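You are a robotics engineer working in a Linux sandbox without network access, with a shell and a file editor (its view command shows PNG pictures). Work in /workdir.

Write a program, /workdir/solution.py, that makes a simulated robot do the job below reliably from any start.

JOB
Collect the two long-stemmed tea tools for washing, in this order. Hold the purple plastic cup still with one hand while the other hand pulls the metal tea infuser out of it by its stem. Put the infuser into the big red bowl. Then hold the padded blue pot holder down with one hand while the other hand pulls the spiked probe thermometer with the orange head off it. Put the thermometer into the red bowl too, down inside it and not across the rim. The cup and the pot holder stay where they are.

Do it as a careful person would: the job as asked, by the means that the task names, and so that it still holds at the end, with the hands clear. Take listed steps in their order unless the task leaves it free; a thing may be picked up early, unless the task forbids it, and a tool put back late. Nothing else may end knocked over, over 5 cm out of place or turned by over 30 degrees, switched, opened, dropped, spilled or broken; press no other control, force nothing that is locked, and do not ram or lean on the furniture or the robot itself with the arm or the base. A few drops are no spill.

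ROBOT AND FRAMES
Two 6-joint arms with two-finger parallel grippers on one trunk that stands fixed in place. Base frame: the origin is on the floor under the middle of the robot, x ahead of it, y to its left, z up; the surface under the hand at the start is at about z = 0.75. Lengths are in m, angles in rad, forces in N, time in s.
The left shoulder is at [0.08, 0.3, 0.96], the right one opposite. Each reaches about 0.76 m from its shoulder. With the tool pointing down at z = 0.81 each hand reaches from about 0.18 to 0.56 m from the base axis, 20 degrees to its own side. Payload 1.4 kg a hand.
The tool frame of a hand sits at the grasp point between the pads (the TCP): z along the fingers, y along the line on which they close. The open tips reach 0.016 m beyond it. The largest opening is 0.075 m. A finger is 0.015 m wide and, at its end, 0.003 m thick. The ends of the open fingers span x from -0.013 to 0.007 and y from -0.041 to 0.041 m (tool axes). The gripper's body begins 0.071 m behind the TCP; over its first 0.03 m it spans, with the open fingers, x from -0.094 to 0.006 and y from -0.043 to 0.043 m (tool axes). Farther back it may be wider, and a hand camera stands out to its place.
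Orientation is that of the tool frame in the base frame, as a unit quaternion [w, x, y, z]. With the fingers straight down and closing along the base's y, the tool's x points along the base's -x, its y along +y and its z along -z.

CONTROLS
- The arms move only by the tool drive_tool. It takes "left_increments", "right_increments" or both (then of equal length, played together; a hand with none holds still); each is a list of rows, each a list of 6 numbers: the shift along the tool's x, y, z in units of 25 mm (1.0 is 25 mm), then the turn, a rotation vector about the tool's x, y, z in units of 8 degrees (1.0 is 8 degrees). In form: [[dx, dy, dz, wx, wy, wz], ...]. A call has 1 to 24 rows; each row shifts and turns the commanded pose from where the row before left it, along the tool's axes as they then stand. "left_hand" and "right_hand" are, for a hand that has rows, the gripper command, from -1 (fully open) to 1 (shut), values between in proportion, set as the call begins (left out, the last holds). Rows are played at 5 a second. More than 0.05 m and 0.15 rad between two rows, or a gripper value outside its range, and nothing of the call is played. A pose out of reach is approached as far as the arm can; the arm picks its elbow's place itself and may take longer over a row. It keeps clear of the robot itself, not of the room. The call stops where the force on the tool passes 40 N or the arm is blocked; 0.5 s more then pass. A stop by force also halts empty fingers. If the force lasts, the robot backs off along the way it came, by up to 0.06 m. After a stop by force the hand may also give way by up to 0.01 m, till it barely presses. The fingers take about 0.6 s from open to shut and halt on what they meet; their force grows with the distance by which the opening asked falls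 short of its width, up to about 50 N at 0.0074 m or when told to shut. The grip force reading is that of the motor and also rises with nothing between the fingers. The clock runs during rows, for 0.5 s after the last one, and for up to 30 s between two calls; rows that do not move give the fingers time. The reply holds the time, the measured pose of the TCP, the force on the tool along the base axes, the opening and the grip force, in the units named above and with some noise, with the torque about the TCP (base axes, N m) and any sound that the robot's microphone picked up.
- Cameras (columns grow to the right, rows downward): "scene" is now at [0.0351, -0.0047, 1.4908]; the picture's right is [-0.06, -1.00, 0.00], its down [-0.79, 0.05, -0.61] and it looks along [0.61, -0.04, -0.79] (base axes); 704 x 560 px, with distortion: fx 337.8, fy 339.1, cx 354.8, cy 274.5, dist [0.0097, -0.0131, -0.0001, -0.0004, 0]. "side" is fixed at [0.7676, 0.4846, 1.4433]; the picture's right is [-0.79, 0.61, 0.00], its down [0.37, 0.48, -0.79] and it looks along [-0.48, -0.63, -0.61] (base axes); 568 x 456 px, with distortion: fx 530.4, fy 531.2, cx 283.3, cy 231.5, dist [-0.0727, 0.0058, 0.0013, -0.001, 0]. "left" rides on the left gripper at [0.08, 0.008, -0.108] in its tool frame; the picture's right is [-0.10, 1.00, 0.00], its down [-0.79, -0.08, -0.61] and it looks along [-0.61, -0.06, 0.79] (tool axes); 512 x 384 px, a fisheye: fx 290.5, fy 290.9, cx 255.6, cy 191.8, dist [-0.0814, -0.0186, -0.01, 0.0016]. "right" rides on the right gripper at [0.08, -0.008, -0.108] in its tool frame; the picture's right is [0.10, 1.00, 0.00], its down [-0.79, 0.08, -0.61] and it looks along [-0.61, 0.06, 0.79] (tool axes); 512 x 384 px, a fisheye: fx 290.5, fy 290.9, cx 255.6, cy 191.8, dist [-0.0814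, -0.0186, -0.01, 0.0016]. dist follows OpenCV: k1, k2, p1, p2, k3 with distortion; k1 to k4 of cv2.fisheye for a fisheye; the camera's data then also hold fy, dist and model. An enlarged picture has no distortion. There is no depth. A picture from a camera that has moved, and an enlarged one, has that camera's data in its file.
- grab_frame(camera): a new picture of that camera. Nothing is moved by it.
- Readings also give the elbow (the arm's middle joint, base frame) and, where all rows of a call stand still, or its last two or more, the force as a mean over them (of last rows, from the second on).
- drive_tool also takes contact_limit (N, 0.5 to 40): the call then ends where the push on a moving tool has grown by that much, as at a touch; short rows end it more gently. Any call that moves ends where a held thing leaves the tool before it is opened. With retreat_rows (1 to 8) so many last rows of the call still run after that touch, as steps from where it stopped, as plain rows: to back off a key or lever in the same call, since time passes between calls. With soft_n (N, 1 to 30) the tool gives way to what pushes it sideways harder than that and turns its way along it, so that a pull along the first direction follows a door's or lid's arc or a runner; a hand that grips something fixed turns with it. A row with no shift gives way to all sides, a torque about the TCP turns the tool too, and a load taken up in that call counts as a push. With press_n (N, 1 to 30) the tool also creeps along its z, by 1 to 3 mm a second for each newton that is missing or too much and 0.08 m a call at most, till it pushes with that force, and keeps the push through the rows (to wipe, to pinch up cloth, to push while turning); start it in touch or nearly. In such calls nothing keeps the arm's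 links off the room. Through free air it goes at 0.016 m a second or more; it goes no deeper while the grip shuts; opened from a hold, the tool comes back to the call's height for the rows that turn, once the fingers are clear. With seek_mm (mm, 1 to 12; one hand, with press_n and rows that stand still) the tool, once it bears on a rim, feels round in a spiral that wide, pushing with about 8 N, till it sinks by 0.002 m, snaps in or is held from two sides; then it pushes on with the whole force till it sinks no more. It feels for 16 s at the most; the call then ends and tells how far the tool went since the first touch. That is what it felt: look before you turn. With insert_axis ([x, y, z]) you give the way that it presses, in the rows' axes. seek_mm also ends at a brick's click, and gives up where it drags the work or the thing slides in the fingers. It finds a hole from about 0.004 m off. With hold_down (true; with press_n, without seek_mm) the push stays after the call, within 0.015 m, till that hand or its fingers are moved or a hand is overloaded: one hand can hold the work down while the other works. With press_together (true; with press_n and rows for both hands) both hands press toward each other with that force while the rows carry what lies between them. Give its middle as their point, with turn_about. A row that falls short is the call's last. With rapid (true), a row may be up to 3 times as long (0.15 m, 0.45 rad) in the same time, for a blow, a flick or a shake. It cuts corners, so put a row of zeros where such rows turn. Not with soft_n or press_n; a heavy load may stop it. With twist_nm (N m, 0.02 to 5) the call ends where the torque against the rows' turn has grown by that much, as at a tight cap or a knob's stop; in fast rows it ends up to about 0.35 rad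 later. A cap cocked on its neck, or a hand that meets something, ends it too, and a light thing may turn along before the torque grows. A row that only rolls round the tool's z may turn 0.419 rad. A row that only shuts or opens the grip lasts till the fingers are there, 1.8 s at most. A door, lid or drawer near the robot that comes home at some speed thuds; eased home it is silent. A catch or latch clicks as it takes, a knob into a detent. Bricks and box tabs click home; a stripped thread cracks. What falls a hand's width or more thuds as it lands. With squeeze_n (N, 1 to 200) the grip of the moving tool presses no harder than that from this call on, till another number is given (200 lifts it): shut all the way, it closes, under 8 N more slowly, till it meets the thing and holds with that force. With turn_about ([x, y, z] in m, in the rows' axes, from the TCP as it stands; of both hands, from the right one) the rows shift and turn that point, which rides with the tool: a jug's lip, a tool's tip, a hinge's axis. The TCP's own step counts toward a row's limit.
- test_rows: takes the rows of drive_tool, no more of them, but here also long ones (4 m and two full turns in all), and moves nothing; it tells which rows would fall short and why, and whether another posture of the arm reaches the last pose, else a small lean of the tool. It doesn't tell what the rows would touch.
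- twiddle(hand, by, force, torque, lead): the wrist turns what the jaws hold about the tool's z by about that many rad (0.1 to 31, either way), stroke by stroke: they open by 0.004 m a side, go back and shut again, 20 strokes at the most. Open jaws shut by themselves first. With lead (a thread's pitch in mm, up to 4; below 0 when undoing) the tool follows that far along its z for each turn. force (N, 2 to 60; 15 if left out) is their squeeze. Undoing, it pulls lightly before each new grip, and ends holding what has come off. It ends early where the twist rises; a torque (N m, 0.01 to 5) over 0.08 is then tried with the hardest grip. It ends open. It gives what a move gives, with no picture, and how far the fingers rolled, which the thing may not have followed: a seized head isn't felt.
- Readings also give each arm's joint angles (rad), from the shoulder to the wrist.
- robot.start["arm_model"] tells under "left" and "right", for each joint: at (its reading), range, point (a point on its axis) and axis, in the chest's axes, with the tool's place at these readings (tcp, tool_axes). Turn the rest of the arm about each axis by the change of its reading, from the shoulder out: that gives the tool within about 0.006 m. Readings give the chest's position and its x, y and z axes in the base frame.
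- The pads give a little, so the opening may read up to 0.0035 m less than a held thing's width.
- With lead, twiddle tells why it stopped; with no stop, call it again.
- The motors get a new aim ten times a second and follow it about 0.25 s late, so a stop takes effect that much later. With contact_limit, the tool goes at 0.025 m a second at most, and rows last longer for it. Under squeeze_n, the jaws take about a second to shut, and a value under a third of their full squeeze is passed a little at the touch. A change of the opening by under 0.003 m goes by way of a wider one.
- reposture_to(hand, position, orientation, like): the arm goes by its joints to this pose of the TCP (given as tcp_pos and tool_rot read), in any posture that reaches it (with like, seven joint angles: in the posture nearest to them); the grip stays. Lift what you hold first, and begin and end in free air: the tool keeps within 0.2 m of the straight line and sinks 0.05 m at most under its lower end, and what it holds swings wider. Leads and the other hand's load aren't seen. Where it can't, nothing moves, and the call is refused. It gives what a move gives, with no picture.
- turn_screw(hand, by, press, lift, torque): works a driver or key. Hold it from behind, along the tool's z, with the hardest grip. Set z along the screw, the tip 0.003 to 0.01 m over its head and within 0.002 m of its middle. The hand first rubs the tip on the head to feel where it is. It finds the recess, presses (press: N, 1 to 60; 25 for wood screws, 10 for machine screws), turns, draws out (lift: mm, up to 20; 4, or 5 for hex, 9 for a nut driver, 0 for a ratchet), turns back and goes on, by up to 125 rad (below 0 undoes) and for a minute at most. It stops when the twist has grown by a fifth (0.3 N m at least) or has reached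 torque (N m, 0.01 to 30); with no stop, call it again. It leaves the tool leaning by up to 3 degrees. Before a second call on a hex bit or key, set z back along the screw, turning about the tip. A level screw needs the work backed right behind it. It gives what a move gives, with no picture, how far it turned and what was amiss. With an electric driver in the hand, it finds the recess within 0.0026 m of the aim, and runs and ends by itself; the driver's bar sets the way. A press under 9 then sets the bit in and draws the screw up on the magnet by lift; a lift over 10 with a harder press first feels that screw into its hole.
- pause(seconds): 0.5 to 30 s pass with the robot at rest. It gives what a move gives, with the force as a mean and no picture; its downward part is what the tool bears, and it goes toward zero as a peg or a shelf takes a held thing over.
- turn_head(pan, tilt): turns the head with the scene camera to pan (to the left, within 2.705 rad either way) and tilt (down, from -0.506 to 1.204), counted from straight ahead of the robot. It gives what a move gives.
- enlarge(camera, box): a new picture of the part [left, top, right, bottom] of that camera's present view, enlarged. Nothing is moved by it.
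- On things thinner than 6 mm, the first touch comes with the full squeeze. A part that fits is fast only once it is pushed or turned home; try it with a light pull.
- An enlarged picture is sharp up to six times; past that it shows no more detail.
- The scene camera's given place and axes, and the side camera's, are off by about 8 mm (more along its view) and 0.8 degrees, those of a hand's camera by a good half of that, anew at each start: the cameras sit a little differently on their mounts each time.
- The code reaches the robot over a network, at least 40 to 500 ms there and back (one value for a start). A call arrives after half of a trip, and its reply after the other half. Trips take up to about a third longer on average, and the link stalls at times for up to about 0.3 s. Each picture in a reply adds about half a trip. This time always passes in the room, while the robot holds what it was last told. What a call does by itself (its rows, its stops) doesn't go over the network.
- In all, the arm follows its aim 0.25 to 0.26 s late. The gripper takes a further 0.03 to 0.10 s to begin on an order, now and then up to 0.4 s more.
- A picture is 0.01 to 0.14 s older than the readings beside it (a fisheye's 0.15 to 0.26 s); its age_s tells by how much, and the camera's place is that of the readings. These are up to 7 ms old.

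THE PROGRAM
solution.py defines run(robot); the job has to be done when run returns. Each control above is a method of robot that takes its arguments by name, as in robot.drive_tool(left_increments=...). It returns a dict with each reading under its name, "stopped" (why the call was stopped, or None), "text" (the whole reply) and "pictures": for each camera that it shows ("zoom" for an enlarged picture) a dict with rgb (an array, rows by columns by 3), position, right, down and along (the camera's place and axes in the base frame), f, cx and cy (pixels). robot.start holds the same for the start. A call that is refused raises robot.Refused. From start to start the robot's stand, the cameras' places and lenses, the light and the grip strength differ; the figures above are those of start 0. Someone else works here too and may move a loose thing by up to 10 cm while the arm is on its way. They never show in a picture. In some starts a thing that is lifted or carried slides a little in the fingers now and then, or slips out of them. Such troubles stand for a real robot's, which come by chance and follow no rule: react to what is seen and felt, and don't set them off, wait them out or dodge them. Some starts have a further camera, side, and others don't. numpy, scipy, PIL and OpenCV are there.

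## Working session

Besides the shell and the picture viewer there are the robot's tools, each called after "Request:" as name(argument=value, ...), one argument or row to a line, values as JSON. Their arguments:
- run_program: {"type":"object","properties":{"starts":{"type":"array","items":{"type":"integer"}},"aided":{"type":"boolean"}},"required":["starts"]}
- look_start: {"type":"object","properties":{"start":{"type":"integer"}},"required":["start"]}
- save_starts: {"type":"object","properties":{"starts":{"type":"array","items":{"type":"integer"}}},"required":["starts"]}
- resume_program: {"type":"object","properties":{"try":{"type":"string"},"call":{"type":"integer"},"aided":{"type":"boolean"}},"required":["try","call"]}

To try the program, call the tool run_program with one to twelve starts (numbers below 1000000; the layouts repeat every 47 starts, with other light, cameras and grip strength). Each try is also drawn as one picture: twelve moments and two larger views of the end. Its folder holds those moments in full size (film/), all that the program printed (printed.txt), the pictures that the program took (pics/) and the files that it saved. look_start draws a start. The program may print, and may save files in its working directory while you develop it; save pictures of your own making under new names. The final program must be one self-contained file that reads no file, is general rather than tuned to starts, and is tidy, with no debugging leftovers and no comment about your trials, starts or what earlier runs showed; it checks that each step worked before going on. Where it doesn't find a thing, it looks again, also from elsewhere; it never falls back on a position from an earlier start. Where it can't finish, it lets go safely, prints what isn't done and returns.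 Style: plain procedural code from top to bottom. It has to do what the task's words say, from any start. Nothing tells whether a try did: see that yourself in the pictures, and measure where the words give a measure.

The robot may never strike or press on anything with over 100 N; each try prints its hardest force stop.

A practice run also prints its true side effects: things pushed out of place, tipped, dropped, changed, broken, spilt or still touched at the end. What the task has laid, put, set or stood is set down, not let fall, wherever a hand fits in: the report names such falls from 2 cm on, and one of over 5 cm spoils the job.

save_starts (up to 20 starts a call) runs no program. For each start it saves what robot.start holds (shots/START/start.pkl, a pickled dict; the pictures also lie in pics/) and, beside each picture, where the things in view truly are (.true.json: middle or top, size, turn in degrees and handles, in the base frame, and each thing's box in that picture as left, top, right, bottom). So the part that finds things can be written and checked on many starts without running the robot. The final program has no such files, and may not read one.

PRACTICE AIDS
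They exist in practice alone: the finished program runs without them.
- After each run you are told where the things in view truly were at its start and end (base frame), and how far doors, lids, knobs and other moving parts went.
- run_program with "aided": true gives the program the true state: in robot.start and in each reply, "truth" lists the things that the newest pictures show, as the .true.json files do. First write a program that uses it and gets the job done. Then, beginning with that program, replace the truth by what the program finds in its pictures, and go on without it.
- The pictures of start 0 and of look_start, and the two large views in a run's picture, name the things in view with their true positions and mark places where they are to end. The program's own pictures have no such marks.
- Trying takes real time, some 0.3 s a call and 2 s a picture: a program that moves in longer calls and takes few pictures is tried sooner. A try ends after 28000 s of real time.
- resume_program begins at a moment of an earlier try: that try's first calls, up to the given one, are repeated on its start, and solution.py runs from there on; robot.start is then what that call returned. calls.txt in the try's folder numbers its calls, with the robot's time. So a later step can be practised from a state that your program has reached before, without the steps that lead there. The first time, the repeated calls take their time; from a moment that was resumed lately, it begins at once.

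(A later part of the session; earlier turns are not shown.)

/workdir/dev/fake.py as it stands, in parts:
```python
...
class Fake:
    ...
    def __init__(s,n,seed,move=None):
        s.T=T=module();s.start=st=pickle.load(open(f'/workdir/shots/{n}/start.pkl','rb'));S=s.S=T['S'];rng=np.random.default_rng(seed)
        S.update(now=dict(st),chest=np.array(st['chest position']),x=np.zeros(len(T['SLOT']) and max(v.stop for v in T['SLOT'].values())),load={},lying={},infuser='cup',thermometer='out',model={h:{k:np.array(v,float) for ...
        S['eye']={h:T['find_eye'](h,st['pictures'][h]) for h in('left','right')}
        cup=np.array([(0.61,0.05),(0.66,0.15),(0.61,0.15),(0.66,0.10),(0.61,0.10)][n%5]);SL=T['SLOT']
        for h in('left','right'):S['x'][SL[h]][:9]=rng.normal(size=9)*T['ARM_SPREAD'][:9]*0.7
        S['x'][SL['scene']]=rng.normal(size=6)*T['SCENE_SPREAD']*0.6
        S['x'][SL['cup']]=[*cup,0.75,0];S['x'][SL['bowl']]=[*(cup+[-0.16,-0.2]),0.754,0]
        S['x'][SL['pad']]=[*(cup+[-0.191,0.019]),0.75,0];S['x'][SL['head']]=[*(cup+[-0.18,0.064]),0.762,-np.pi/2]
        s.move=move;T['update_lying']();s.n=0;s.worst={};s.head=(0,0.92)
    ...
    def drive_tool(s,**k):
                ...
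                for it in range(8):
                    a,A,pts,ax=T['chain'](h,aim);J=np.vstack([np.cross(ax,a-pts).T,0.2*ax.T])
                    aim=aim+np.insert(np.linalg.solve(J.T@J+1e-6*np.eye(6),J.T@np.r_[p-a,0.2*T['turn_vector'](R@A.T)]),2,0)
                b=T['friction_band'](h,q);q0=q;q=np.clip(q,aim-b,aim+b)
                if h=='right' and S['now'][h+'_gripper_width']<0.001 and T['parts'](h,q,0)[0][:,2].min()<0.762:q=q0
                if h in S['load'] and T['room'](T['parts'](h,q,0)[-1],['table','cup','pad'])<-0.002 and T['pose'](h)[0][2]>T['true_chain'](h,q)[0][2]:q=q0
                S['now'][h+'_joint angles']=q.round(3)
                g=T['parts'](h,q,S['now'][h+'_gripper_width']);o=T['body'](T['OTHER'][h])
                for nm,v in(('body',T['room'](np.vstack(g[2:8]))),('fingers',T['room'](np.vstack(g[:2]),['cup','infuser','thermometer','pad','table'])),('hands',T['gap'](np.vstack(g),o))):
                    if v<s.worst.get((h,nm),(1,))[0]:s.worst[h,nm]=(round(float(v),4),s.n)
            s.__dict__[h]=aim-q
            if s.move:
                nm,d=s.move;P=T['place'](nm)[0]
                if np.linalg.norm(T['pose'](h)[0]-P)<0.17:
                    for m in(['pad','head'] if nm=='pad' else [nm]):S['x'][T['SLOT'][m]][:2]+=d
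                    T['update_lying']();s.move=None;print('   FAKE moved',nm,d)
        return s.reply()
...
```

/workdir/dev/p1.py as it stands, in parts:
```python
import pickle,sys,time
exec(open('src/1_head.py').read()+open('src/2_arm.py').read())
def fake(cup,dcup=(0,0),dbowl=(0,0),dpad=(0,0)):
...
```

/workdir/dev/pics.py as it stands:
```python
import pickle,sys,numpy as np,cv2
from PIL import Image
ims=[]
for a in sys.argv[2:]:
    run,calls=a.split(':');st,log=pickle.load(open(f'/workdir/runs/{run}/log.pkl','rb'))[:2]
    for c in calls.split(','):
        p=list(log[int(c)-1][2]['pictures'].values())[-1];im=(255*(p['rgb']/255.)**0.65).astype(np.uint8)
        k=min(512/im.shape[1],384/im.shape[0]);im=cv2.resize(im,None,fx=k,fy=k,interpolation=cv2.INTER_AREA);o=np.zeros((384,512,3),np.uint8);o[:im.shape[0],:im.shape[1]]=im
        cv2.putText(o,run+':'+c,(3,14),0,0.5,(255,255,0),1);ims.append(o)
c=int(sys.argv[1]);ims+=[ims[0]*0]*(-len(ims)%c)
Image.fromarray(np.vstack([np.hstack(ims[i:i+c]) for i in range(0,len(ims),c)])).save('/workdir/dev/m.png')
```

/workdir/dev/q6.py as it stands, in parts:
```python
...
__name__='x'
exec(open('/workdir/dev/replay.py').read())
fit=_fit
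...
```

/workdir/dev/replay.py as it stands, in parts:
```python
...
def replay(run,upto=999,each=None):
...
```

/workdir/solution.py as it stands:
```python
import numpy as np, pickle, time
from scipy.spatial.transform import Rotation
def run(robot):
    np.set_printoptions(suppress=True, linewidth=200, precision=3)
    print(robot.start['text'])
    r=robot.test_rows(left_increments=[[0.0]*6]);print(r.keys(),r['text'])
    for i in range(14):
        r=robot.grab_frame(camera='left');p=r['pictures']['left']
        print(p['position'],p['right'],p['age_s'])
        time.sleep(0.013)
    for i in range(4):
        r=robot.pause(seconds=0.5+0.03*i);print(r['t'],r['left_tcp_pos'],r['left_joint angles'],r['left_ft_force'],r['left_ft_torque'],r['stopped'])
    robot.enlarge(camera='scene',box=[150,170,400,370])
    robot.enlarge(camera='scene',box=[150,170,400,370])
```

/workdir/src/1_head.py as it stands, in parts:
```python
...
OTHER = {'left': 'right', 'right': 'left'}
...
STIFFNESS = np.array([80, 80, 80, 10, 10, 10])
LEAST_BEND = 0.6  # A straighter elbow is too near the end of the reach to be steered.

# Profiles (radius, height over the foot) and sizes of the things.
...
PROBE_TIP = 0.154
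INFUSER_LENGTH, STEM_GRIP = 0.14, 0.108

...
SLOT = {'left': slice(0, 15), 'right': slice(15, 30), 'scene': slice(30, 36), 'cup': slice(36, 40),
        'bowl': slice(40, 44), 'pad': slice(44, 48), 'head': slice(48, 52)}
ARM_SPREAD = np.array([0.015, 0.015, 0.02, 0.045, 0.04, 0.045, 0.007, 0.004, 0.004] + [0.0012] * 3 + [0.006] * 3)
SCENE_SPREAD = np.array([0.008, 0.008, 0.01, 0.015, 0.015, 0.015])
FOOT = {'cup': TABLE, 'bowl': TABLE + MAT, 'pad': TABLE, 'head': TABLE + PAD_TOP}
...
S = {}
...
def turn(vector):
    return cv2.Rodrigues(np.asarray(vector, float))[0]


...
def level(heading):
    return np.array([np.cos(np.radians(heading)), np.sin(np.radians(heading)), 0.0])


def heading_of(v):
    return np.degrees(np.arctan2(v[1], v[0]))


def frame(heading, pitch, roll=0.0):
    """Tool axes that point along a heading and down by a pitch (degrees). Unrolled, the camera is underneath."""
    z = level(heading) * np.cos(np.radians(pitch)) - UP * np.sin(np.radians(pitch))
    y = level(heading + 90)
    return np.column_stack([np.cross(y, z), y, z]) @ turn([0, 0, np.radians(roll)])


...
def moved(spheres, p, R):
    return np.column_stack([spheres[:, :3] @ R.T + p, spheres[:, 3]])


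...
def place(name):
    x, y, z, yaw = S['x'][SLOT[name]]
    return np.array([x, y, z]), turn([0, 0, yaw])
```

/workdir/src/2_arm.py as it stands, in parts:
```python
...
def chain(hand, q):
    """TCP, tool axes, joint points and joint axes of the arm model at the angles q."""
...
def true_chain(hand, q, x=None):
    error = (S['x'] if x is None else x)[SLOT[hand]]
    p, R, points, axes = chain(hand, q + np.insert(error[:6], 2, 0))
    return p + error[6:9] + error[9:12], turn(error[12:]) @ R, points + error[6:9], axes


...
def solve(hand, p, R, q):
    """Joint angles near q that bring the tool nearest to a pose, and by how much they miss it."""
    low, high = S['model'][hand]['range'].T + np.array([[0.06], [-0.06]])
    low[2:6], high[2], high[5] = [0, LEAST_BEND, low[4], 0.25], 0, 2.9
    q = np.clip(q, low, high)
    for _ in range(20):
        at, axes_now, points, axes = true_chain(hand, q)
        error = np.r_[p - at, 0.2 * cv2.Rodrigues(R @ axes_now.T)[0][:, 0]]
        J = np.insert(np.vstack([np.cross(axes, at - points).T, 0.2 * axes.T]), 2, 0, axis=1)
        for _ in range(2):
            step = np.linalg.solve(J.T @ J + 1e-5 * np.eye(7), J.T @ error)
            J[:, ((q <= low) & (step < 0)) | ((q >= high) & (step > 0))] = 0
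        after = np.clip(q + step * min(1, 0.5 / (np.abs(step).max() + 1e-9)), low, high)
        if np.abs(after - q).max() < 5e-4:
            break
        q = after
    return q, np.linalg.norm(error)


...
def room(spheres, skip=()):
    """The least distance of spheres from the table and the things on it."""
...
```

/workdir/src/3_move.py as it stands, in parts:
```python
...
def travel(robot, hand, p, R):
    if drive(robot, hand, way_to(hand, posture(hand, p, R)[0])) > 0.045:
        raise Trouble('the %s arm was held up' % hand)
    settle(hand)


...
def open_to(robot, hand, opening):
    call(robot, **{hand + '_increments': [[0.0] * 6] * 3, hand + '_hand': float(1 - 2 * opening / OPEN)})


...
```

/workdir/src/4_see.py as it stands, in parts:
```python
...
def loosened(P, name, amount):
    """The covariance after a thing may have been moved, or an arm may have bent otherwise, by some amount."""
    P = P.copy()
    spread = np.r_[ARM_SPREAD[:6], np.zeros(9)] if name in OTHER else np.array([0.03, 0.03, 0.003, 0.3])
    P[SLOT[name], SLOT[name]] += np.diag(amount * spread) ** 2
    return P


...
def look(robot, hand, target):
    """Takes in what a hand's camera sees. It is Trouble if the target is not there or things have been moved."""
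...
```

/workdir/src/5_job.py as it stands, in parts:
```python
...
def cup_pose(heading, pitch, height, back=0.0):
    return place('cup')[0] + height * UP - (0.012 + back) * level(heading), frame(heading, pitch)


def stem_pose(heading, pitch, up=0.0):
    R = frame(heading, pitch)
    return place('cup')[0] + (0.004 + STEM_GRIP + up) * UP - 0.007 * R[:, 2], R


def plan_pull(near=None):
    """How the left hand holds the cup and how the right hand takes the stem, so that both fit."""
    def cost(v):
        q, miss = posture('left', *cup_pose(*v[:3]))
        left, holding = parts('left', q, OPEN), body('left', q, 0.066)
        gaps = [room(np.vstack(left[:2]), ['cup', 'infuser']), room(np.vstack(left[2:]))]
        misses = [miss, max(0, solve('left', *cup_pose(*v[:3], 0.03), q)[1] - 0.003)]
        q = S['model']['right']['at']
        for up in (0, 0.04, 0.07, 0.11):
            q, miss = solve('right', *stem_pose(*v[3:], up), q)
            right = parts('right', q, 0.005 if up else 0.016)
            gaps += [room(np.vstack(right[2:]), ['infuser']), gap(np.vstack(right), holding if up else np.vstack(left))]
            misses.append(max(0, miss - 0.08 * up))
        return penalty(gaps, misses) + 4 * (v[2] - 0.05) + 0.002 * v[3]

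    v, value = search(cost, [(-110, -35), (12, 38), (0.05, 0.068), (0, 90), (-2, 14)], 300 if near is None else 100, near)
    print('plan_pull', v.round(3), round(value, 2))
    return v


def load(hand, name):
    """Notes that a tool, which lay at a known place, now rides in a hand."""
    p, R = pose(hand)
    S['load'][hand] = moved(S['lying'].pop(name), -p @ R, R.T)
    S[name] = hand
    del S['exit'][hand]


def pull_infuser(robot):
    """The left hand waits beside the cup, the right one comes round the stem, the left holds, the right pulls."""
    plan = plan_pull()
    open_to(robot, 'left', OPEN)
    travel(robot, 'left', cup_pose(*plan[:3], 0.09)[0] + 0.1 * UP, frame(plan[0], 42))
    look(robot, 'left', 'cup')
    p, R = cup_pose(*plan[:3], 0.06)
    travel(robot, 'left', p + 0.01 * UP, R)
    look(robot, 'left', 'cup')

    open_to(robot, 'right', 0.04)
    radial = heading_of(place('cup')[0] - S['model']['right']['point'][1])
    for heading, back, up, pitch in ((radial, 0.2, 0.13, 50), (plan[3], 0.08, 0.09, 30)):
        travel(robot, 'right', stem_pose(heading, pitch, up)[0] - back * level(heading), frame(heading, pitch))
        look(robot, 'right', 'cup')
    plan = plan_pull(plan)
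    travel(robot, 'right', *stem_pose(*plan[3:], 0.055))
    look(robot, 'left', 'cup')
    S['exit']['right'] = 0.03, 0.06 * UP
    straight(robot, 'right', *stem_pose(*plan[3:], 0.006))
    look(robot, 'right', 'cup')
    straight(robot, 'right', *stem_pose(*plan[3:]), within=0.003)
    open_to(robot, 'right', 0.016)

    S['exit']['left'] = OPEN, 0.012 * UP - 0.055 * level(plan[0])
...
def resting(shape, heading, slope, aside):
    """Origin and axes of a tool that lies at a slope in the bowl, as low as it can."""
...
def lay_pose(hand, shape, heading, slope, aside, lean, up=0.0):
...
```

```bash
cd /workdir && python3 - <<'EOF'
import re
def sub(f,a,b):
    s=open(f).read(); assert s.count(a)==1,(f,a,s.count(a)); open(f,'w').write(s.replace(a,b))
sub('src/1_head.py','''LEAST_BEND = 0.6  # A straighter elbow is too near the end of the reach to be steered.
''','''STRETCH, STRAIGHT_ELBOW = 0.516, 0.24  # From shoulder to wrist with a straight arm, and the elbow's angle then.
REACH = 0.5075  # A straighter arm is too near the end of its reach to be steered.
''')
sub('src/1_head.py','INFUSER_LENGTH, STEM_GRIP = 0.14, 0.108','INFUSER_LENGTH, STEM_GRIP = 0.14, 0.104')
sub('src/1_head.py','''ARM_SPREAD = np.array([0.015, 0.015, 0.02, 0.045, 0.04, 0.045, 0.007, 0.004, 0.004] + [0.0012] * 3 + [0.006] * 3)
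''','''ARM_SPREAD = np.repeat([0.008, 0.05, 0.003, 0.0012, 0.006], 3)
ARM_DRIFT = np.repeat([0.012, 0.04, 0.01, 0, 0], 3)
''')
sub('src/2_arm.py','''    error = (S['x'] if x is None else x)[SLOT[hand]]
    p, R, points, axes = chain(hand, q + np.insert(error[:6], 2, 0))
    return p + error[6:9] + error[9:12], turn(error[12:]) @ R, points + error[6:9], axes
''','''    """The same with the estimated errors. Those of the wrist turn the hand about its TCP."""
    error = (S['x'] if x is None else x)[SLOT[hand]]
    p, R, points, axes = chain(hand, q + np.insert(error[:6], 2, 0))
    lever = error[3:6] @ np.cross(axes[3:], p - points[3:])
    points[3:] -= lever
    return p - lever + error[6:9] + error[9:12], turn(error[12:]) @ R, points + error[6:9], axes
''')
sub('src/2_arm.py','''    low[2:6], high[2], high[5] = [0, LEAST_BEND, low[4], 0.25], 0, 2.9
    q = np.clip(q, low, high)
    for _ in range(20):
        at, axes_now, points, axes = true_chain(hand, q)
''','''    low[[2, 5]], high[[2, 4, 5]] = [0, 0.25], [0, 1.25, 2.9]
    for _ in range(20):
        at, axes_now, points, axes = true_chain(hand, q)
        spare = (REACH - np.linalg.norm(points[3] - points[1])) / STRETCH
        low[3] = STRAIGHT_ELBOW + 2 * np.arccos(min(0.99, np.cos((q[3] - STRAIGHT_ELBOW) / 2) + spare))
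''')
sub('src/4_see.py','''    spread = np.r_[ARM_SPREAD[:6], np.zeros(9)] if name in OTHER else np.array([0.03, 0.03, 0.003, 0.3])''','''    spread = ARM_DRIFT if name in OTHER else np.array([0.03, 0.03, 0.003, 0.3])''')
EOF
cat > dev/r1.py <<'EOF'
import sys;A=sys.argv[1:];sys.argv=sys.argv[:1]
__name__='x'
exec(open('/workdir/dev/replay.py').read())
for run in A:
    print(run);S.clear();replay(run)
    print({h:(np.degrees(S['x'][SLOT[h]][:6]).round(1),(1000*S['x'][SLOT[h]][6:9]).round()) for h in OTHER})
EOF
python3 dev/r1.py 011_start0 011_start1 2>&1 | cut -c1-200; python3 - <<'EOF'
import pickle,numpy as np
st=pickle.load(open('/workdir/shots/0/start.pkl','rb'))
for k,v in st['arm_model']['left'].items():print(k,np.array(v).tolist())
EOF
```

```text
011_start0
   [5] scene dtcp  {'cup': [-26, -4, 0], 'bowl': [-34, 14, 1], 'pad': [28, -1, 0], 'head': [-14, -2, 0]} [(26, {'cup': 0.4, 'bowl': 0.6, 'pad': 0.4, 'head': 0.2})] 1 
   [8] left dtcp [1.0, 3.0, -3.0] {'cup': [-6, -6, 1], 'bowl': [-4, -6, 0], 'head': [-5, -6, 0]} [(11, {'cup': 0.2, 'bowl': 0.4, 'head': 0.4})] 1 
   [10] left dtcp [1.0, 2.0, -1.0] {'cup': [0, 0, 0], 'bowl': [-1, 0, 0]} [(10, {'cup': 0.4, 'bowl': 0.3})] 1 
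   [13] right dtcp [-0.0, -1.0, 0.0] {'cup': [1, 1, 0], 'bowl': [1, 1, 0]} [(8, {'cup': 0.4, 'bowl': 0.2})] 1 
   [15] right dtcp [-2.0, -2.0, 4.0] {'cup': [1, 1, 0]} [(6, {'cup': 0.4})] 1 
   [17] left dtcp [-1.0, -0.0, -1.0] {'cup': [0, 0, 0], 'bowl': [0, 0, 0]} [(10, {'cup': 0.4, 'bowl': 0.4})] 1 
   [19] right dtcp [0.0, -7.0, -1.0] {'cup': [0, 1, 0]} [(9, {'cup': 0.5})] 1 
   [25] left dtcp [-0.0, 1.0, 1.0] {'cup': [0, -1, 0], 'bowl': [0, 0, 0]} [(18, {'cup': 0.5, 'bowl': 0.4})] 1 
   [28] right dtcp [1.0, 0.0, -0.0] {'cup': [0, 0, 0]} [(2, {'cup': 0.3})] 1 
   [31] right dtcp [-0.0, 0.0, 0.0] {} [] 0 
   [33] right dtcp [0.0, 0.0, 0.0] {} [] 0 
   [38] right dtcp [2.0, 3.0, 2.0] {'cup': [0, 0, 0], 'bowl': [0, 0, 0]} [(9, {'cup': 0.5, 'bowl': 0.2})] 1 
   [40] right dtcp [-0.0, 1.0, 1.0] {'cup': [0, 0, 0], 'bowl': [0, 0, 0]} [(14, {'cup': 0.5, 'bowl': 0.5})] 1 
   [47] right dtcp [-0.0, 0.0, -1.0] {'cup': [0, 1, 0], 'bowl': [0, 0, 0]} [(27, {'cup': 0.5, 'bowl': 0.6})] 1 
   [49] right dtcp [2.0, -1.0, 1.0] {'bowl': [0, 0, 0]} [(24, {'bowl': 0.2})] 1 
   [51] right dtcp [0.0, 6.0, -1.0] {'cup': [0, 1, 0], 'bowl': [0, -2, 0]} [(28, {'cup': 0.5, 'bowl': 0.8})] 1 
   [53] scene dtcp  {'cup': [-2, 0, 0], 'bowl': [-1, -6, 0], 'pad': [1, 0, -1], 'head': [1, 0, 0]} [(38, {'cup': 0.5, 'bowl': 0.8, 'pad': 0.5, 'head': 0.2})] 1 
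   [57] right dtcp [-2.0, -2.0, -3.0] {'bowl': [0, -1, 0], 'head': [0, 1, 0]} [(29, {'bowl': 0.7, 'head': 1.1})] 1 
   [58] scene dtcp  {'cup': [0, 0, 0], 'bowl': [0, 0, 0], 'pad': [0, 0, 0], 'head': [0, -1, 0]} [(25, {'cup': 0.5, 'bowl': 0.4, 'pad': 0.2, 'head': 0.0})] 1 
   [63] left dtcp [-0.0, 1.0, -0.0] {'cup': [0, 0, 0], 'bowl': [1, 0, 0], 'head': [0, 0, 0]} [(12, {'cup': 0.6, 'bowl': 0.4, 'head': 0.3})] 1 
   [65] left dtcp [1.0, -0.0, 1.0] {'cup': [0, 0, 0], 'bowl': [0, 0, 0], 'head': [0, 0, 0]} [(9, {'cup': 0.5, 'bowl': 0.3, 'head': 0.3})] 1 
   [68] left dtcp [-0.0, -0.0, -1.0] {'cup': [0, 0, 0]} [(6, {'cup': 0.7})] 1 
   [70] left dtcp [-1.0, -1.0, -0.0] {'cup': [0, 0, 0]} [(7, {'cup': 0.5})] 1 
   [75] left dtcp [4.0, 4.0, -4.0] {'cup': [0, 0, 0], 'bowl': [-1, 0, 0]} [(16, {'cup': 0.7, 'bowl': 0.4})] 1 
   [77] left dtcp [-1.0, -0.0, -1.0] {'cup': [0, 0, 0], 'bowl': [0, 0, 0]} [(10, {'cup': 0.5, 'bowl': 0.3})] 1 
   [82] left dtcp [1.0, -0.0, -1.0] {'cup': [0, 0, 0], 'bowl': [0, 0, 0]} [(11, {'cup': 0.5, 'bowl': 0.6})] 1 
   [84] left dtcp [2.0, -2.0, -0.0] {'cup': [0, 0, 0], 'bowl': [-1, 1, 0]} [(18, {'cup': 0.4, 'bowl': 0.8})] 1 
   [86] left dtcp [-1.0, 0.0, -1.0] {'cup': [0, 0, 0], 'bowl': [0, 0, 0]} [(11, {'cup': 0.5, 'bowl': 0.4})] 1 
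   [88] scene dtcp  {'cup': [0, 0, 0], 'bowl': [-2, 1, 0], 'pad': [0, 0, 0]} [(22, {'cup': 0.4, 'bowl': 0.9, 'pad': 0.4})] 1 
{'left': (array([-0.5,  0.3,  0.4,  2.1, -0.2, -1.9]), array([ 2.,  6., -5.])), 'right': (array([-0.2, -0.1, -0.1,  0.4, -1.1,  3.8]), array([-2., -3.,  1.]))}
011_start1
   [5] scene dtcp  {'cup': [3, -8, 0], 'bowl': [-10, -1, 0], 'pad': [45, -1, 0], 'head': [8, -1, -1]} [(35, {'cup': 0.4, 'bowl': 0.9, 'pad': 0.3, 'head': 0.5})] 1 
   [8] left dtcp [-1.0, 5.0, 1.0] {'cup': [8, -14, 0], 'bowl': [4, -12, 0], 'head': [8, -12, 0]} [(14, {'cup': 0.3, 'bowl': 0.3, 'head': 0.5})] 1 
   [10] left dtcp [-2.0, 1.0, -0.0] {'cup': [1, 0, 0], 'bowl': [0, 0, 0]} [(8, {'cup': 0.4, 'bowl': 0.3})] 1 
   [13] right dtcp [-1.0, -5.0, -5.0] {'cup': [1, 4, 0], 'bowl': [2, 4, 0], 'head': [1, 4, 0]} [(29, {'cup': 0.8, 'bowl': 0.4, 'head': 0.8})] 1 
   [15] right dtcp [-0.0, 6.0, -7.0] {'cup': [-1, -1, 0]} [(10, {'cup': 0.5})] 1 
   [17] left dtcp [0.0, -0.0, -0.0] {'cup': [0, 0, 0], 'bowl': [0, 0, 0]} [(6, {'cup': 0.4, 'bowl': 0.4})] 1 
   [19] right dtcp [6.0, -2.0, -1.0] {'cup': [-1, 0, 0]} [(11, {'cup': 0.4})] 1 
   [25] left dtcp [-1.0, 1.0, -1.0] {'cup': [0, 0, 0], 'bowl': [0, 0, 0]} [(16, {'cup': 0.6, 'bowl': 0.5})] 1 
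   [28] right dtcp [1.0, 0.0, -2.0] {'cup': [0, 0, 0]} [(10, {'cup': 0.5})] 1 
   [32] right dtcp [0.0, 1.0, -1.0] {'cup': [0, 0, 0]} [(5, {'cup': 0.4})] 1 
   [34] right dtcp [-0.0, -0.0, 1.0] {} [] 0 
   [39] right dtcp [-7.0, -1.0, 9.0] {'cup': [0, -1, 0], 'bowl': [0, 0, 0]} [(21, {'cup': 0.7, 'bowl': 0.4})] 1 
   [41] right dtcp [-2.0, 0.0, 1.0] {'cup': [0, 0, 0], 'bowl': [0, 0, 0]} [(13, {'cup': 0.6, 'bowl': 0.2})] 1 
   [50] right dtcp [0.0, -0.0, -1.0] {'bowl': [0, 0, 0]} [(5, {'bowl': 0.2})] 1 
   [52] right dtcp [-0.0, -0.0, -0.0] {'bowl': [0, 0, 0]} [(9, {'bowl': 0.2})] 1 
   [54] right dtcp [-1.0, 0.0, 2.0] {'cup': [0, 0, 0], 'bowl': [0, 0, 0]} [(6, {'cup': 0.4, 'bowl': 0.2})] 1 
   [56] scene dtcp  {'cup': [1, 0, 0], 'bowl': [0, -1, 0], 'pad': [0, -1, 0], 'head': [0, -1, 0]} [(35, {'cup': 0.6, 'bowl': 0.8, 'pad': 0.3, 'head': 0.3})] 1 
   [60] right dtcp [5.0, -3.0, -3.0] {'bowl': [0, -1, 0], 'head': [0, 0, 0]} [(11, {'bowl': 0.3, 'head': 0.5})] 1 
   [61] scene dtcp  {'cup': [0, 0, 0], 'bowl': [0, 0, 0], 'pad': [0, 0, 0]} [(48, {'cup': 0.4, 'bowl': 0.6, 'pad': 0.2})] 4 [(48, {'cup': 0.4, 'bowl': 0.6, 'pad': 0.1})]
   [66] left dtcp [1.0, 0.0, 0.0] {'cup': [-1, 0, 0], 'bowl': [0, 0, 0], 'head': [0, 0, 0]} [(13, {'cup': 0.6, 'bowl': 0.3, 'head': 0.3})] 1 
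   [68] left dtcp [-1.0, -0.0, -0.0] {'cup': [0, 0, 0], 'bowl': [0, 0, 0], 'head': [0, 0, 0]} [(10, {'cup': 0.5, 'bowl': 0.4, 'head': 0.3})] 1 
   [71] left dtcp [0.0, 0.0, 1.0] {'cup': [0, 0, 0]} [(8, {'cup': 0.7})] 1 
   [73] left dtcp [-1.0, -2.0, -1.0] {'cup': [0, 0, 0]} [(8, {'cup': 0.5})] 1 
   [78] left dtcp [-1.0, 1.0, -2.0] {'cup': [-1, -1, 0], 'bowl': [0, 0, 0]} [(19, {'cup': 0.9, 'bowl': 0.4})] 1 
   [80] left dtcp [-0.0, -2.0, -1.0] {'cup': [-1, 0, 0], 'bowl': [1, 0, 0]} [(20, {'cup': 0.7, 'bowl': 0.4})] 1 
   [85] left dtcp [-1.0, 2.0, -1.0] {'cup': [0, 0, 0], 'bowl': [0, 0, 0]} [(19, {'cup': 0.7, 'bowl': 0.4})] 1 
   [87] left dtcp [0.0, 0.0, -0.0] {'cup': [0, 0, 0], 'bowl': [0, 0, 0]} [(16, {'cup': 0.5, 'bowl': 0.6})] 1 
   [89] left dtcp [-0.0, 1.0, -0.0] {'cup': [0, -1, 0], 'bowl': [0, 0, 0]} [(20, {'cup': 0.8, 'bowl': 0.4})] 1 
   [91] scene dtcp  {'cup': [1, 0, 0], 'bowl': [1, -1, 0], 'pad': [0, -1, 0]} [(26, {'cup': 0.5, 'bowl': 0.7, 'pad': 0.1})] 1 
{'left': (array([-0.3,  0.1,  0.2, -0.4, -0.7,  0.3]), array([-5.,  3., -2.])), 'right': (array([-0.2,  0.3,  1.1,  1.2,  1. ,  0.7]), array([ 3., -3.,  2.]))}
at [-0.00593, 0.46461, 0.0, 1.62647, 1.04301, 1.5797, -0.00419]
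range [[-2.58309, 3.01942], [-1.53589, 2.05949], [0.0, 0.0], [0.03491, 3.05433], [-1.53589, 1.53589], [0.03491, 3.10669], [-2.05949, 2.05949]]
point [[0.06, 0.3, -0.0409], [0.08, 0.3001, 0.0], [0.08, 0.3001, 0.0], [0.1983, 0.3008, 0.236], [0.4407, 0.3022, 0.1663], [0.4808, 0.3025, 0.0926], [0.4415, 0.3026, 0.057]]
axis [[0.0, 0.0, -1.0], [-0.0059, 1.0, 0.0], [0.0, 0.0, 0.0], [-0.0059, 1.0, 0.0], [-0.0059, 1.0, 0.0], [1.0, 0.0059, 0.0074], [-0.0073, -0.0089, 0.9999]]
slides [False, False, False, False, False, False, False]
tcp [0.3985, 0.3037, -0.0743]
tool_axes [[-1.0, -0.0018, -0.0073], [-0.0018, 1.0, 0.0089], [0.0073, 0.0089, -0.9999]]
```

```bash
cd /workdir && python3 - <<'EOF'
def sub(f,a,b):
    s=open(f).read(); assert s.count(a)==1,(f,a,s.count(a)); open(f,'w').write(s.replace(a,b))
sub('src/5_job.py','''    plan = plan_pull()
    open_to(robot, 'left', OPEN)
    travel(robot, 'left', cup_pose(*plan[:3], 0.09)[0] + 0.1 * UP, frame(plan[0], 42))
    look(robot, 'left', 'cup')
    p, R = cup_pose(*plan[:3], 0.06)
    travel(robot, 'left', p + 0.01 * UP, R)
    look(robot, 'left', 'cup')

    open_to(robot, 'right', 0.04)
    radial = heading_of(place('cup')[0] - S['model']['right']['point'][1])
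    for heading, back, up, pitch in ((radial, 0.2, 0.13, 50), (plan[3], 0.08, 0.09, 30)):
        travel(robot, 'right', stem_pose(heading, pitch, up)[0] - back * level(heading), frame(heading, pitch))
        look(robot, 'right', 'cup')
    plan = plan_pull(plan)
''','''    open_to(robot, 'left', OPEN)
    view_cup(robot, 'left')
    plan = plan_pull()
    for back, up, pitch in ((0.08, 0.07, 36), (0.06, 0.01, plan[1])):
        travel(robot, 'left', cup_pose(*plan[:3], back)[0] + up * UP, frame(plan[0], pitch))
        look(robot, 'left', 'cup')

    open_to(robot, 'right', 0.04)
    view_cup(robot, 'right')
    travel(robot, 'right', stem_pose(plan[3], 30, 0.09)[0] - 0.08 * level(plan[3]), frame(plan[3], 30))
    look(robot, 'right', 'cup')
    plan = plan_pull(plan)
''')
sub('src/5_job.py','''def load(hand, name):''','''def view_cup(robot, hand):
    """A look at the cup from well within the arm's reach, which shows how the wrist is off."""
    heading = heading_of(place('cup')[0] - S['model'][hand]['point'][1])
    travel(robot, hand, place('cup')[0] + 0.23 * UP - 0.2 * level(heading), frame(heading, 50))
    look(robot, hand, 'cup')


def load(hand, name):''')
sub('src/5_job.py','* UP - 0.007 * R[:, 2], R','* UP - 0.009 * R[:, 2], R')
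sub('src/5_job.py','(0, 90), (-2, 14)]','(0, 90), (-2, 9)]')
sub('dev/fake.py','''        S['x'][SL['scene']]=''','''        import os
        if os.environ.get('D'):
            d=np.radians(eval(os.environ['D']));S['x'][SL['left']][3:6]=d[:3];S['x'][SL['right']][3:6]=d[3:]
        S['x'][SL['scene']]=''')
sub('dev/fake.py',''',('hands',T['gap'](np.vstack(g),o))):''',''',('hands',T['gap'](np.vstack(g),o)),('reach',0.516-np.linalg.norm(np.diff(T['true_chain'](h,q)[2][[1,3]],axis=0)))):''')
EOF
(D='[5,5,0,5,5,0]' python3 dev/fake.py 1 0 > /tmp/a.txt 2>&1 &  D='[-5,-5,0,-5,-5,0]' python3 dev/fake.py 1 0 > /tmp/b.txt 2>&1; wait); (D='[5,-5,0,5,-5,0]' python3 dev/fake.py 1 0 > /tmp/c.txt 2>&1 &  D='[-5,5,0,-5,5,0]' python3 dev/fake.py 1 0 > /tmp/d.txt 2>&1; wait); for f in a b c d; do echo == $f; grep -v "dtcp\|lower\|straight" /tmp/$f.txt | cut -c1-400; done
```

```text
== a
STEP at call 5 cup out t 0.0
plan_pull [-76.296  26.405   0.063  67.332   3.355] 0.78
TROUBLE the cup is not where it was
STEP at call 23 cup out t 0.0
plan_pull [-75.176  27.261   0.057  63.189   2.722] 1.09
plan_pull [-75.301  25.892   0.06   61.573   2.431] 1.16
   FAKE grip cup [-4.8 -0.3 10.8]
cup width 0.063
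   FAKE grip infuser [ 0.7 -1.8  7.1]
stem width 0.004
STEP at call 54 right out t 0.0
lay [-13.644  24.043  -0.002   0.635] 0.16
   FAKE release infuser gap to bowl -0.0004
STEP at call 71 bowl out t 0.0
plan_lift [  -0.062   -0.062   39.943   73.342 -110.492   67.979] 0.34
press [0.     0.0001 0.0001] [ 0.004  0.045  0.     0.025  0.042 -0.029  0.009] [-1.1, -1.0, -0.5]
   FAKE grip thermometer [-1.9 -0.1  4.5]
head width 0.026
press after [-0.00000917  0.0001473   0.00008313] [-1.1, -1.0, -0.5]
STEP at call 92 bowl left t 0.0
lay [-98.246  13.     -0.003  -1.744] 2.13
   FAKE release thermometer gap to bowl -0.0019
cpu 57.62545535 est {'cup': [0.6549, 0.15, 0.7507, 0.1674], 'bowl': [0.4983, -0.0501, 0.7539, 0.6674], 'pad': [0.4659, 0.1681, 0.7496, 0.0074], 'head': [0.4767, 0.2122, 0.7621, 4.7226]}
{('left', 'body'): (0.0132, 31), ('left', 'fingers'): (0.0021, 65), ('left', 'hands'): (0.0034, 26), ('left', 'reach'): (0.0057, 6), ('right', 'body'): (0.0087, 29), ('right', 'fingers'): (0.0143, 9), ('right', 'hands'): (0.004, 27), ('right', 'reach'): (0.0055, 9)}
== b
STEP at call 5 cup out t 0.0
plan_pull [-76.456  25.731   0.062  67.14    3.039] 0.82
plan_pull [-73.322  25.176   0.062  62.304   1.793] 1.19
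   FAKE grip cup [-2.8 -0.5 11.3]
cup width 0.063
   FAKE grip infuser [-3.6 -0.9  7.7]
stem width 0.004
STEP at call 36 right out t 0.0
lay [48.871 23.958 -0.001 -6.445] 0.16
   FAKE release infuser gap to bowl -0.0004
STEP at call 50 bowl out t 0.0
plan_lift [  -0.062   -0.062   32.788   73.503 -115.79    68.05 ] 0.34
press [ 0.0001 -0.0003 -0.    ] [ 0.004  0.046  0.     0.023  0.038 -0.034  0.009] [-1.1, -1.0, -0.5]
   FAKE grip thermometer [-1.8 -0.4  5. ]
head width 0.026
press after [ 0.000178   -0.00027487  0.00008634] [-1.1, -1.0, -0.5]
STEP at call 71 bowl left t 0.0
lay [-69.462  14.825  -0.01   -4.919] 2.18
   FAKE release thermometer gap to bowl -0.0014
cpu 39.325304588 est {'cup': [0.6563, 0.1508, 0.7506, 0.13], 'bowl': [0.4998, -0.0493, 0.754, 0.6651], 'pad': [0.4676, 0.1686, 0.7496, 0.008], 'head': [0.4784, 0.2133, 0.7624, 4.72]}
{('left', 'body'): (0.0063, 50), ('left', 'fingers'): (-0.0015, 53), ('left', 'hands'): (0.0045, 16), ('left', 'reach'): (0.0177, 6), ('right', 'body'): (0.0054, 17), ('right', 'fingers'): (0.0332, 29), ('right', 'hands'): (0.0045, 17), ('right', 'reach'): (0.0074, 17)}
== c
STEP at call 5 cup out t 0.0
plan_pull [-77.103  26.719   0.063  67.615   4.63 ] 0.74
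plan_pull [-76.495  24.585   0.067  62.118   2.626] 1.17
   FAKE grip cup [ 1.4 -0.  13.8]
cup width 0.063
   FAKE grip infuser [-3.5 -1.4  7.5]
stem width 0.004
STEP at call 36 right out t 0.0
lay [87.238 22.377 -0.001 -2.109] 0.15
   FAKE release infuser gap to bowl -0.0009
STEP at call 52 bowl out t 0.0
plan_lift [  -0.062   -0.062   33.255   75.5   -117.491   66.713] 0.32
press [ 0.0002  0.     -0.0002] [-0.003  0.045  0.     0.025  0.036 -0.033  0.008] [-1.1, -1.0, -0.5]
   FAKE grip thermometer [-2.2 -0.2  4.3]
head width 0.026
press after [ 0.0001802   0.00014464 -0.0001189 ] [-1.1, -1.0, -0.5]
STEP at call 73 bowl left t 0.0
lay [-30.198  15.741  -0.009   6.071] 2.44
   FAKE release thermometer gap to bowl -0.0012
cpu 37.00311164 est {'cup': [0.6553, 0.1505, 0.7509, 0.1816], 'bowl': [0.4995, -0.0484, 0.7538, 0.6687], 'pad': [0.4672, 0.1689, 0.7495, 0.0079], 'head': [0.4779, 0.2132, 0.762, 4.7188]}
{('left', 'body'): (0.0013, 53), ('left', 'fingers'): (-0.0048, 56), ('left', 'hands'): (0.0042, 16), ('left', 'reach'): (0.0059, 5), ('right', 'body'): (0.0082, 19), ('right', 'fingers'): (0.0316, 31), ('right', 'hands'): (0.0041, 17), ('right', 'reach'): (0.0057, 23)}
== d
STEP at call 5 cup out t 0.0
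plan_pull [-73.457  26.288   0.061  68.886   4.786] 0.7
plan_pull [-71.8    23.734   0.063  59.135   1.134] 2.06
   FAKE grip cup [-1.4 -0.2 11.7]
cup width 0.063
   FAKE grip infuser [ 0.  -1.3  7.5]
stem width 0.004
STEP at call 36 right out t 0.0
lay [26.598 26.519 -0.    -1.066] 0.17
   FAKE release infuser gap to bowl -0.0020
STEP at call 50 bowl out t 0.0
plan_lift [  -0.062   -0.062   39.845   73.382 -111.319   68.579] 0.33
press [ 0.0002 -0.0001  0.0001] [ 0.004  0.047  0.     0.024  0.043 -0.03   0.009] [-1.1, -1.0, -0.5]
   FAKE grip thermometer [-2.5 -0.1  4.6]
head width 0.026
press after [ 0.00025273 -0.00004049  0.00020135] [-1.1, -1.0, -0.5]
STEP at call 71 bowl left t 0.0
lay [-97.302  14.871  -0.011   5.526] 2.52
   FAKE release thermometer gap to bowl -0.0014
cpu 34.185523231 est {'cup': [0.6562, 0.1519, 0.7508, 0.0159], 'bowl': [0.5003, -0.0491, 0.7543, 0.6679], 'pad': [0.4672, 0.169, 0.7496, 0.0147], 'head': [0.4782, 0.2136, 0.7622, 4.7229]}
{('left', 'body'): (0.0048, 52), ('left', 'fingers'): (-0.0045, 54), ('left', 'hands'): (0.0026, 16), ('left', 'reach'): (0.0233, 5), ('right', 'body'): (0.0063, 19), ('right', 'fingers'): (0.037, 34), ('right', 'hands'): (0.0025, 17), ('right', 'reach'): (0.0143, 12)}
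```

```bash
cd /workdir && grep -B8 -A3 TROUBLE /tmp/a.txt | cut -c1-200; cat > dev/p3.py <<'EOF'
import sys;sys.argv=sys.argv[:1]
sys.path.insert(0,'/workdir/dev')
import fake,numpy as np
np.set_printoptions(suppress=True,linewidth=200,precision=3)
f=fake.Fake(1,0);T=f.T;S=f.S;globals().update({k:v for k,v in T.items() if not k.startswith('__')})
S['x'][:30]=0
th=S['lying'].pop('thermometer');S['lying'].clear()
for pitch in (65,75,85,95):
  for shift in (-0.004,0.006,0.014):
    foot,axes=place('head');R=frame(heading_of(axes[:,0]),pitch)
    p=foot+shift*axes[:,0]+(0.002-(R@[0.007,0,0.016])[2])*UP
    S['load']['left']=moved(th,-p@R,R.T);out=[]
    for slope in (10,15,20,25,30):
        P,RR=lay_pose('left',THERMOMETER,-70,slope,0,0)
        one=FINGER+[0,0.02,0,0]
        out.append([round(1000*room(moved(g,P,RR),['cup','pad'])) for g in (np.vstack([one,one*[1,-1,1,1]]),RAILS,LENS)])
    print(pitch,shift,out)
for slope in (10,15,20,25,30,33):
    o,R=resting(THERMOMETER,0,slope,0);o=o-place('bowl')[0];print(slope,o,o+R[:,0]*0.154,o+R[:,0]*0.058)
EOF
python3 dev/p3.py
```

```text
   [5] scene dtcp  {'cup': [-8, -5, 1], 'bowl': [-21, 5, -1], 'pad': [40, 3, 0], 'head': [0, 2, 0]} [(7, {'cup': 0.3, 'bowl': 0.2, 'pad': 0.1, 'head': 0.2})] 1 
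STEP at call 5 cup out t 0.0
   [8] left dtcp [-0.0, -2.0, -6.0] {'cup': [3, 10, 0], 'bowl': [2, 9, 0]} [(10, {'cup': 0.3, 'bowl': 0.3})] 1 
plan_pull [-76.296  26.405   0.063  67.332   3.355] 0.78
   [10] left dtcp [-1.0, -2.0, 2.0] {'cup': [2, 1, -1], 'bowl': [1, 0, 1]} [(6, {'cup': 0.4, 'bowl': 0.2})] 1 
   [12] left dtcp [-1.0, 0.0, 1.0] {'cup': [0, 0, 0], 'bowl': [0, 0, 0]} [(6, {'cup': 0.4, 'bowl': 0.3})] 1 
   [15] right dtcp [-0.0, -3.0, -2.0] {'cup': [1, 4, 0], 'bowl': [3, 3, 0], 'head': [2, 4, 0]} [(14, {'cup': 0.3, 'bowl': 0.2, 'head': 0.3})] 1 
   [17] right dtcp [0.0, 0.0, -0.0] {'bowl': [0, 0, 0]} [] 0 
TROUBLE the cup is not where it was
   [23] scene dtcp  {'cup': [0, -1, 0], 'bowl': [0, -1, 0], 'pad': [0, -1, 0], 'head': [0, -1, 0]} [(8, {'cup': 0.4, 'bowl': 0.2, 'pad': 0.1, 'head': 0.3})] 1 
STEP at call 23 cup out t 0.0
   [26] left dtcp [3.0, 0.0, -2.0] {'cup': [0, 0, 0], 'bowl': [0, 0, 0]} [(5, {'cup': 0.3, 'bowl': 0.2})] 1 
65 -0.004 [[-1, 13, 40], [-4, 4, 40], [-4, -6, 37], [-4, -8, 28], [-4, -9, 21]]
65 0.006 [[8, 16, 40], [3, 7, 40], [-3, -1, 32], [-5, -6, 24], [-5, -8, 16]]
65 0.014 [[14, 19, 40], [10, 12, 37], [5, 5, 29], [2, 1, 21], [2, -9, 13]]
75 -0.004 [[7, 20, 40], [4, 12, 40], [-1, 3, 39], [-5, -5, 29], [-4, -7, 21]]
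75 0.006 [[16, 25, 40], [12, 18, 40], [8, 10, 36], [4, 5, 26], [2, -1, 18]]
75 0.014 [[23, 30, 40], [19, 23, 40], [15, 17, 34], [11, 12, 24], [9, 6, 16]]
85 -0.004 [[14, 28, 40], [12, 20, 40], [9, 13, 40], [5, 7, 32], [3, 3, 22]]
85 0.006 [[23, 34, 40], [21, 28, 40], [17, 21, 40], [14, 16, 31], [11, 12, 21]]
85 0.014 [[30, 39, 40], [28, 34, 40], [24, 28, 40], [21, 23, 30], [18, 19, 21]]
95 -0.004 [[14, 35, 40], [15, 29, 40], [15, 23, 40], [13, 18, 36], [9, 14, 26]]
95 0.006 [[22, 40, 40], [23, 37, 40], [24, 31, 40], [19, 27, 37], [15, 23, 27]]
95 0.014 [[29, 40, 40], [30, 40, 40], [27, 38, 40], [23, 34, 36], [20, 30, 27]]
10 [-0.052  0.     0.057] [0.1   0.    0.084] [0.005 0.    0.067]
15 [-0.047  0.     0.052] [0.102 0.    0.092] [0.009 0.    0.067]
20 [-0.042  0.     0.047] [0.103 0.    0.1  ] [0.013 0.    0.067]
25 [-0.036  0.     0.042] [0.104 0.    0.107] [0.017 0.    0.066]
30 [-0.03   0.     0.037] [0.103 0.    0.114] [0.02  0.    0.066]
33 [-0.025  0.     0.034] [0.104 0.    0.118] [0.024 0.    0.065]
```

```bash
cd /workdir && python3 dev/pics.py 3 011_start1:13,15,17,19,25,28,32,34,50
```

```text
(no output)
```

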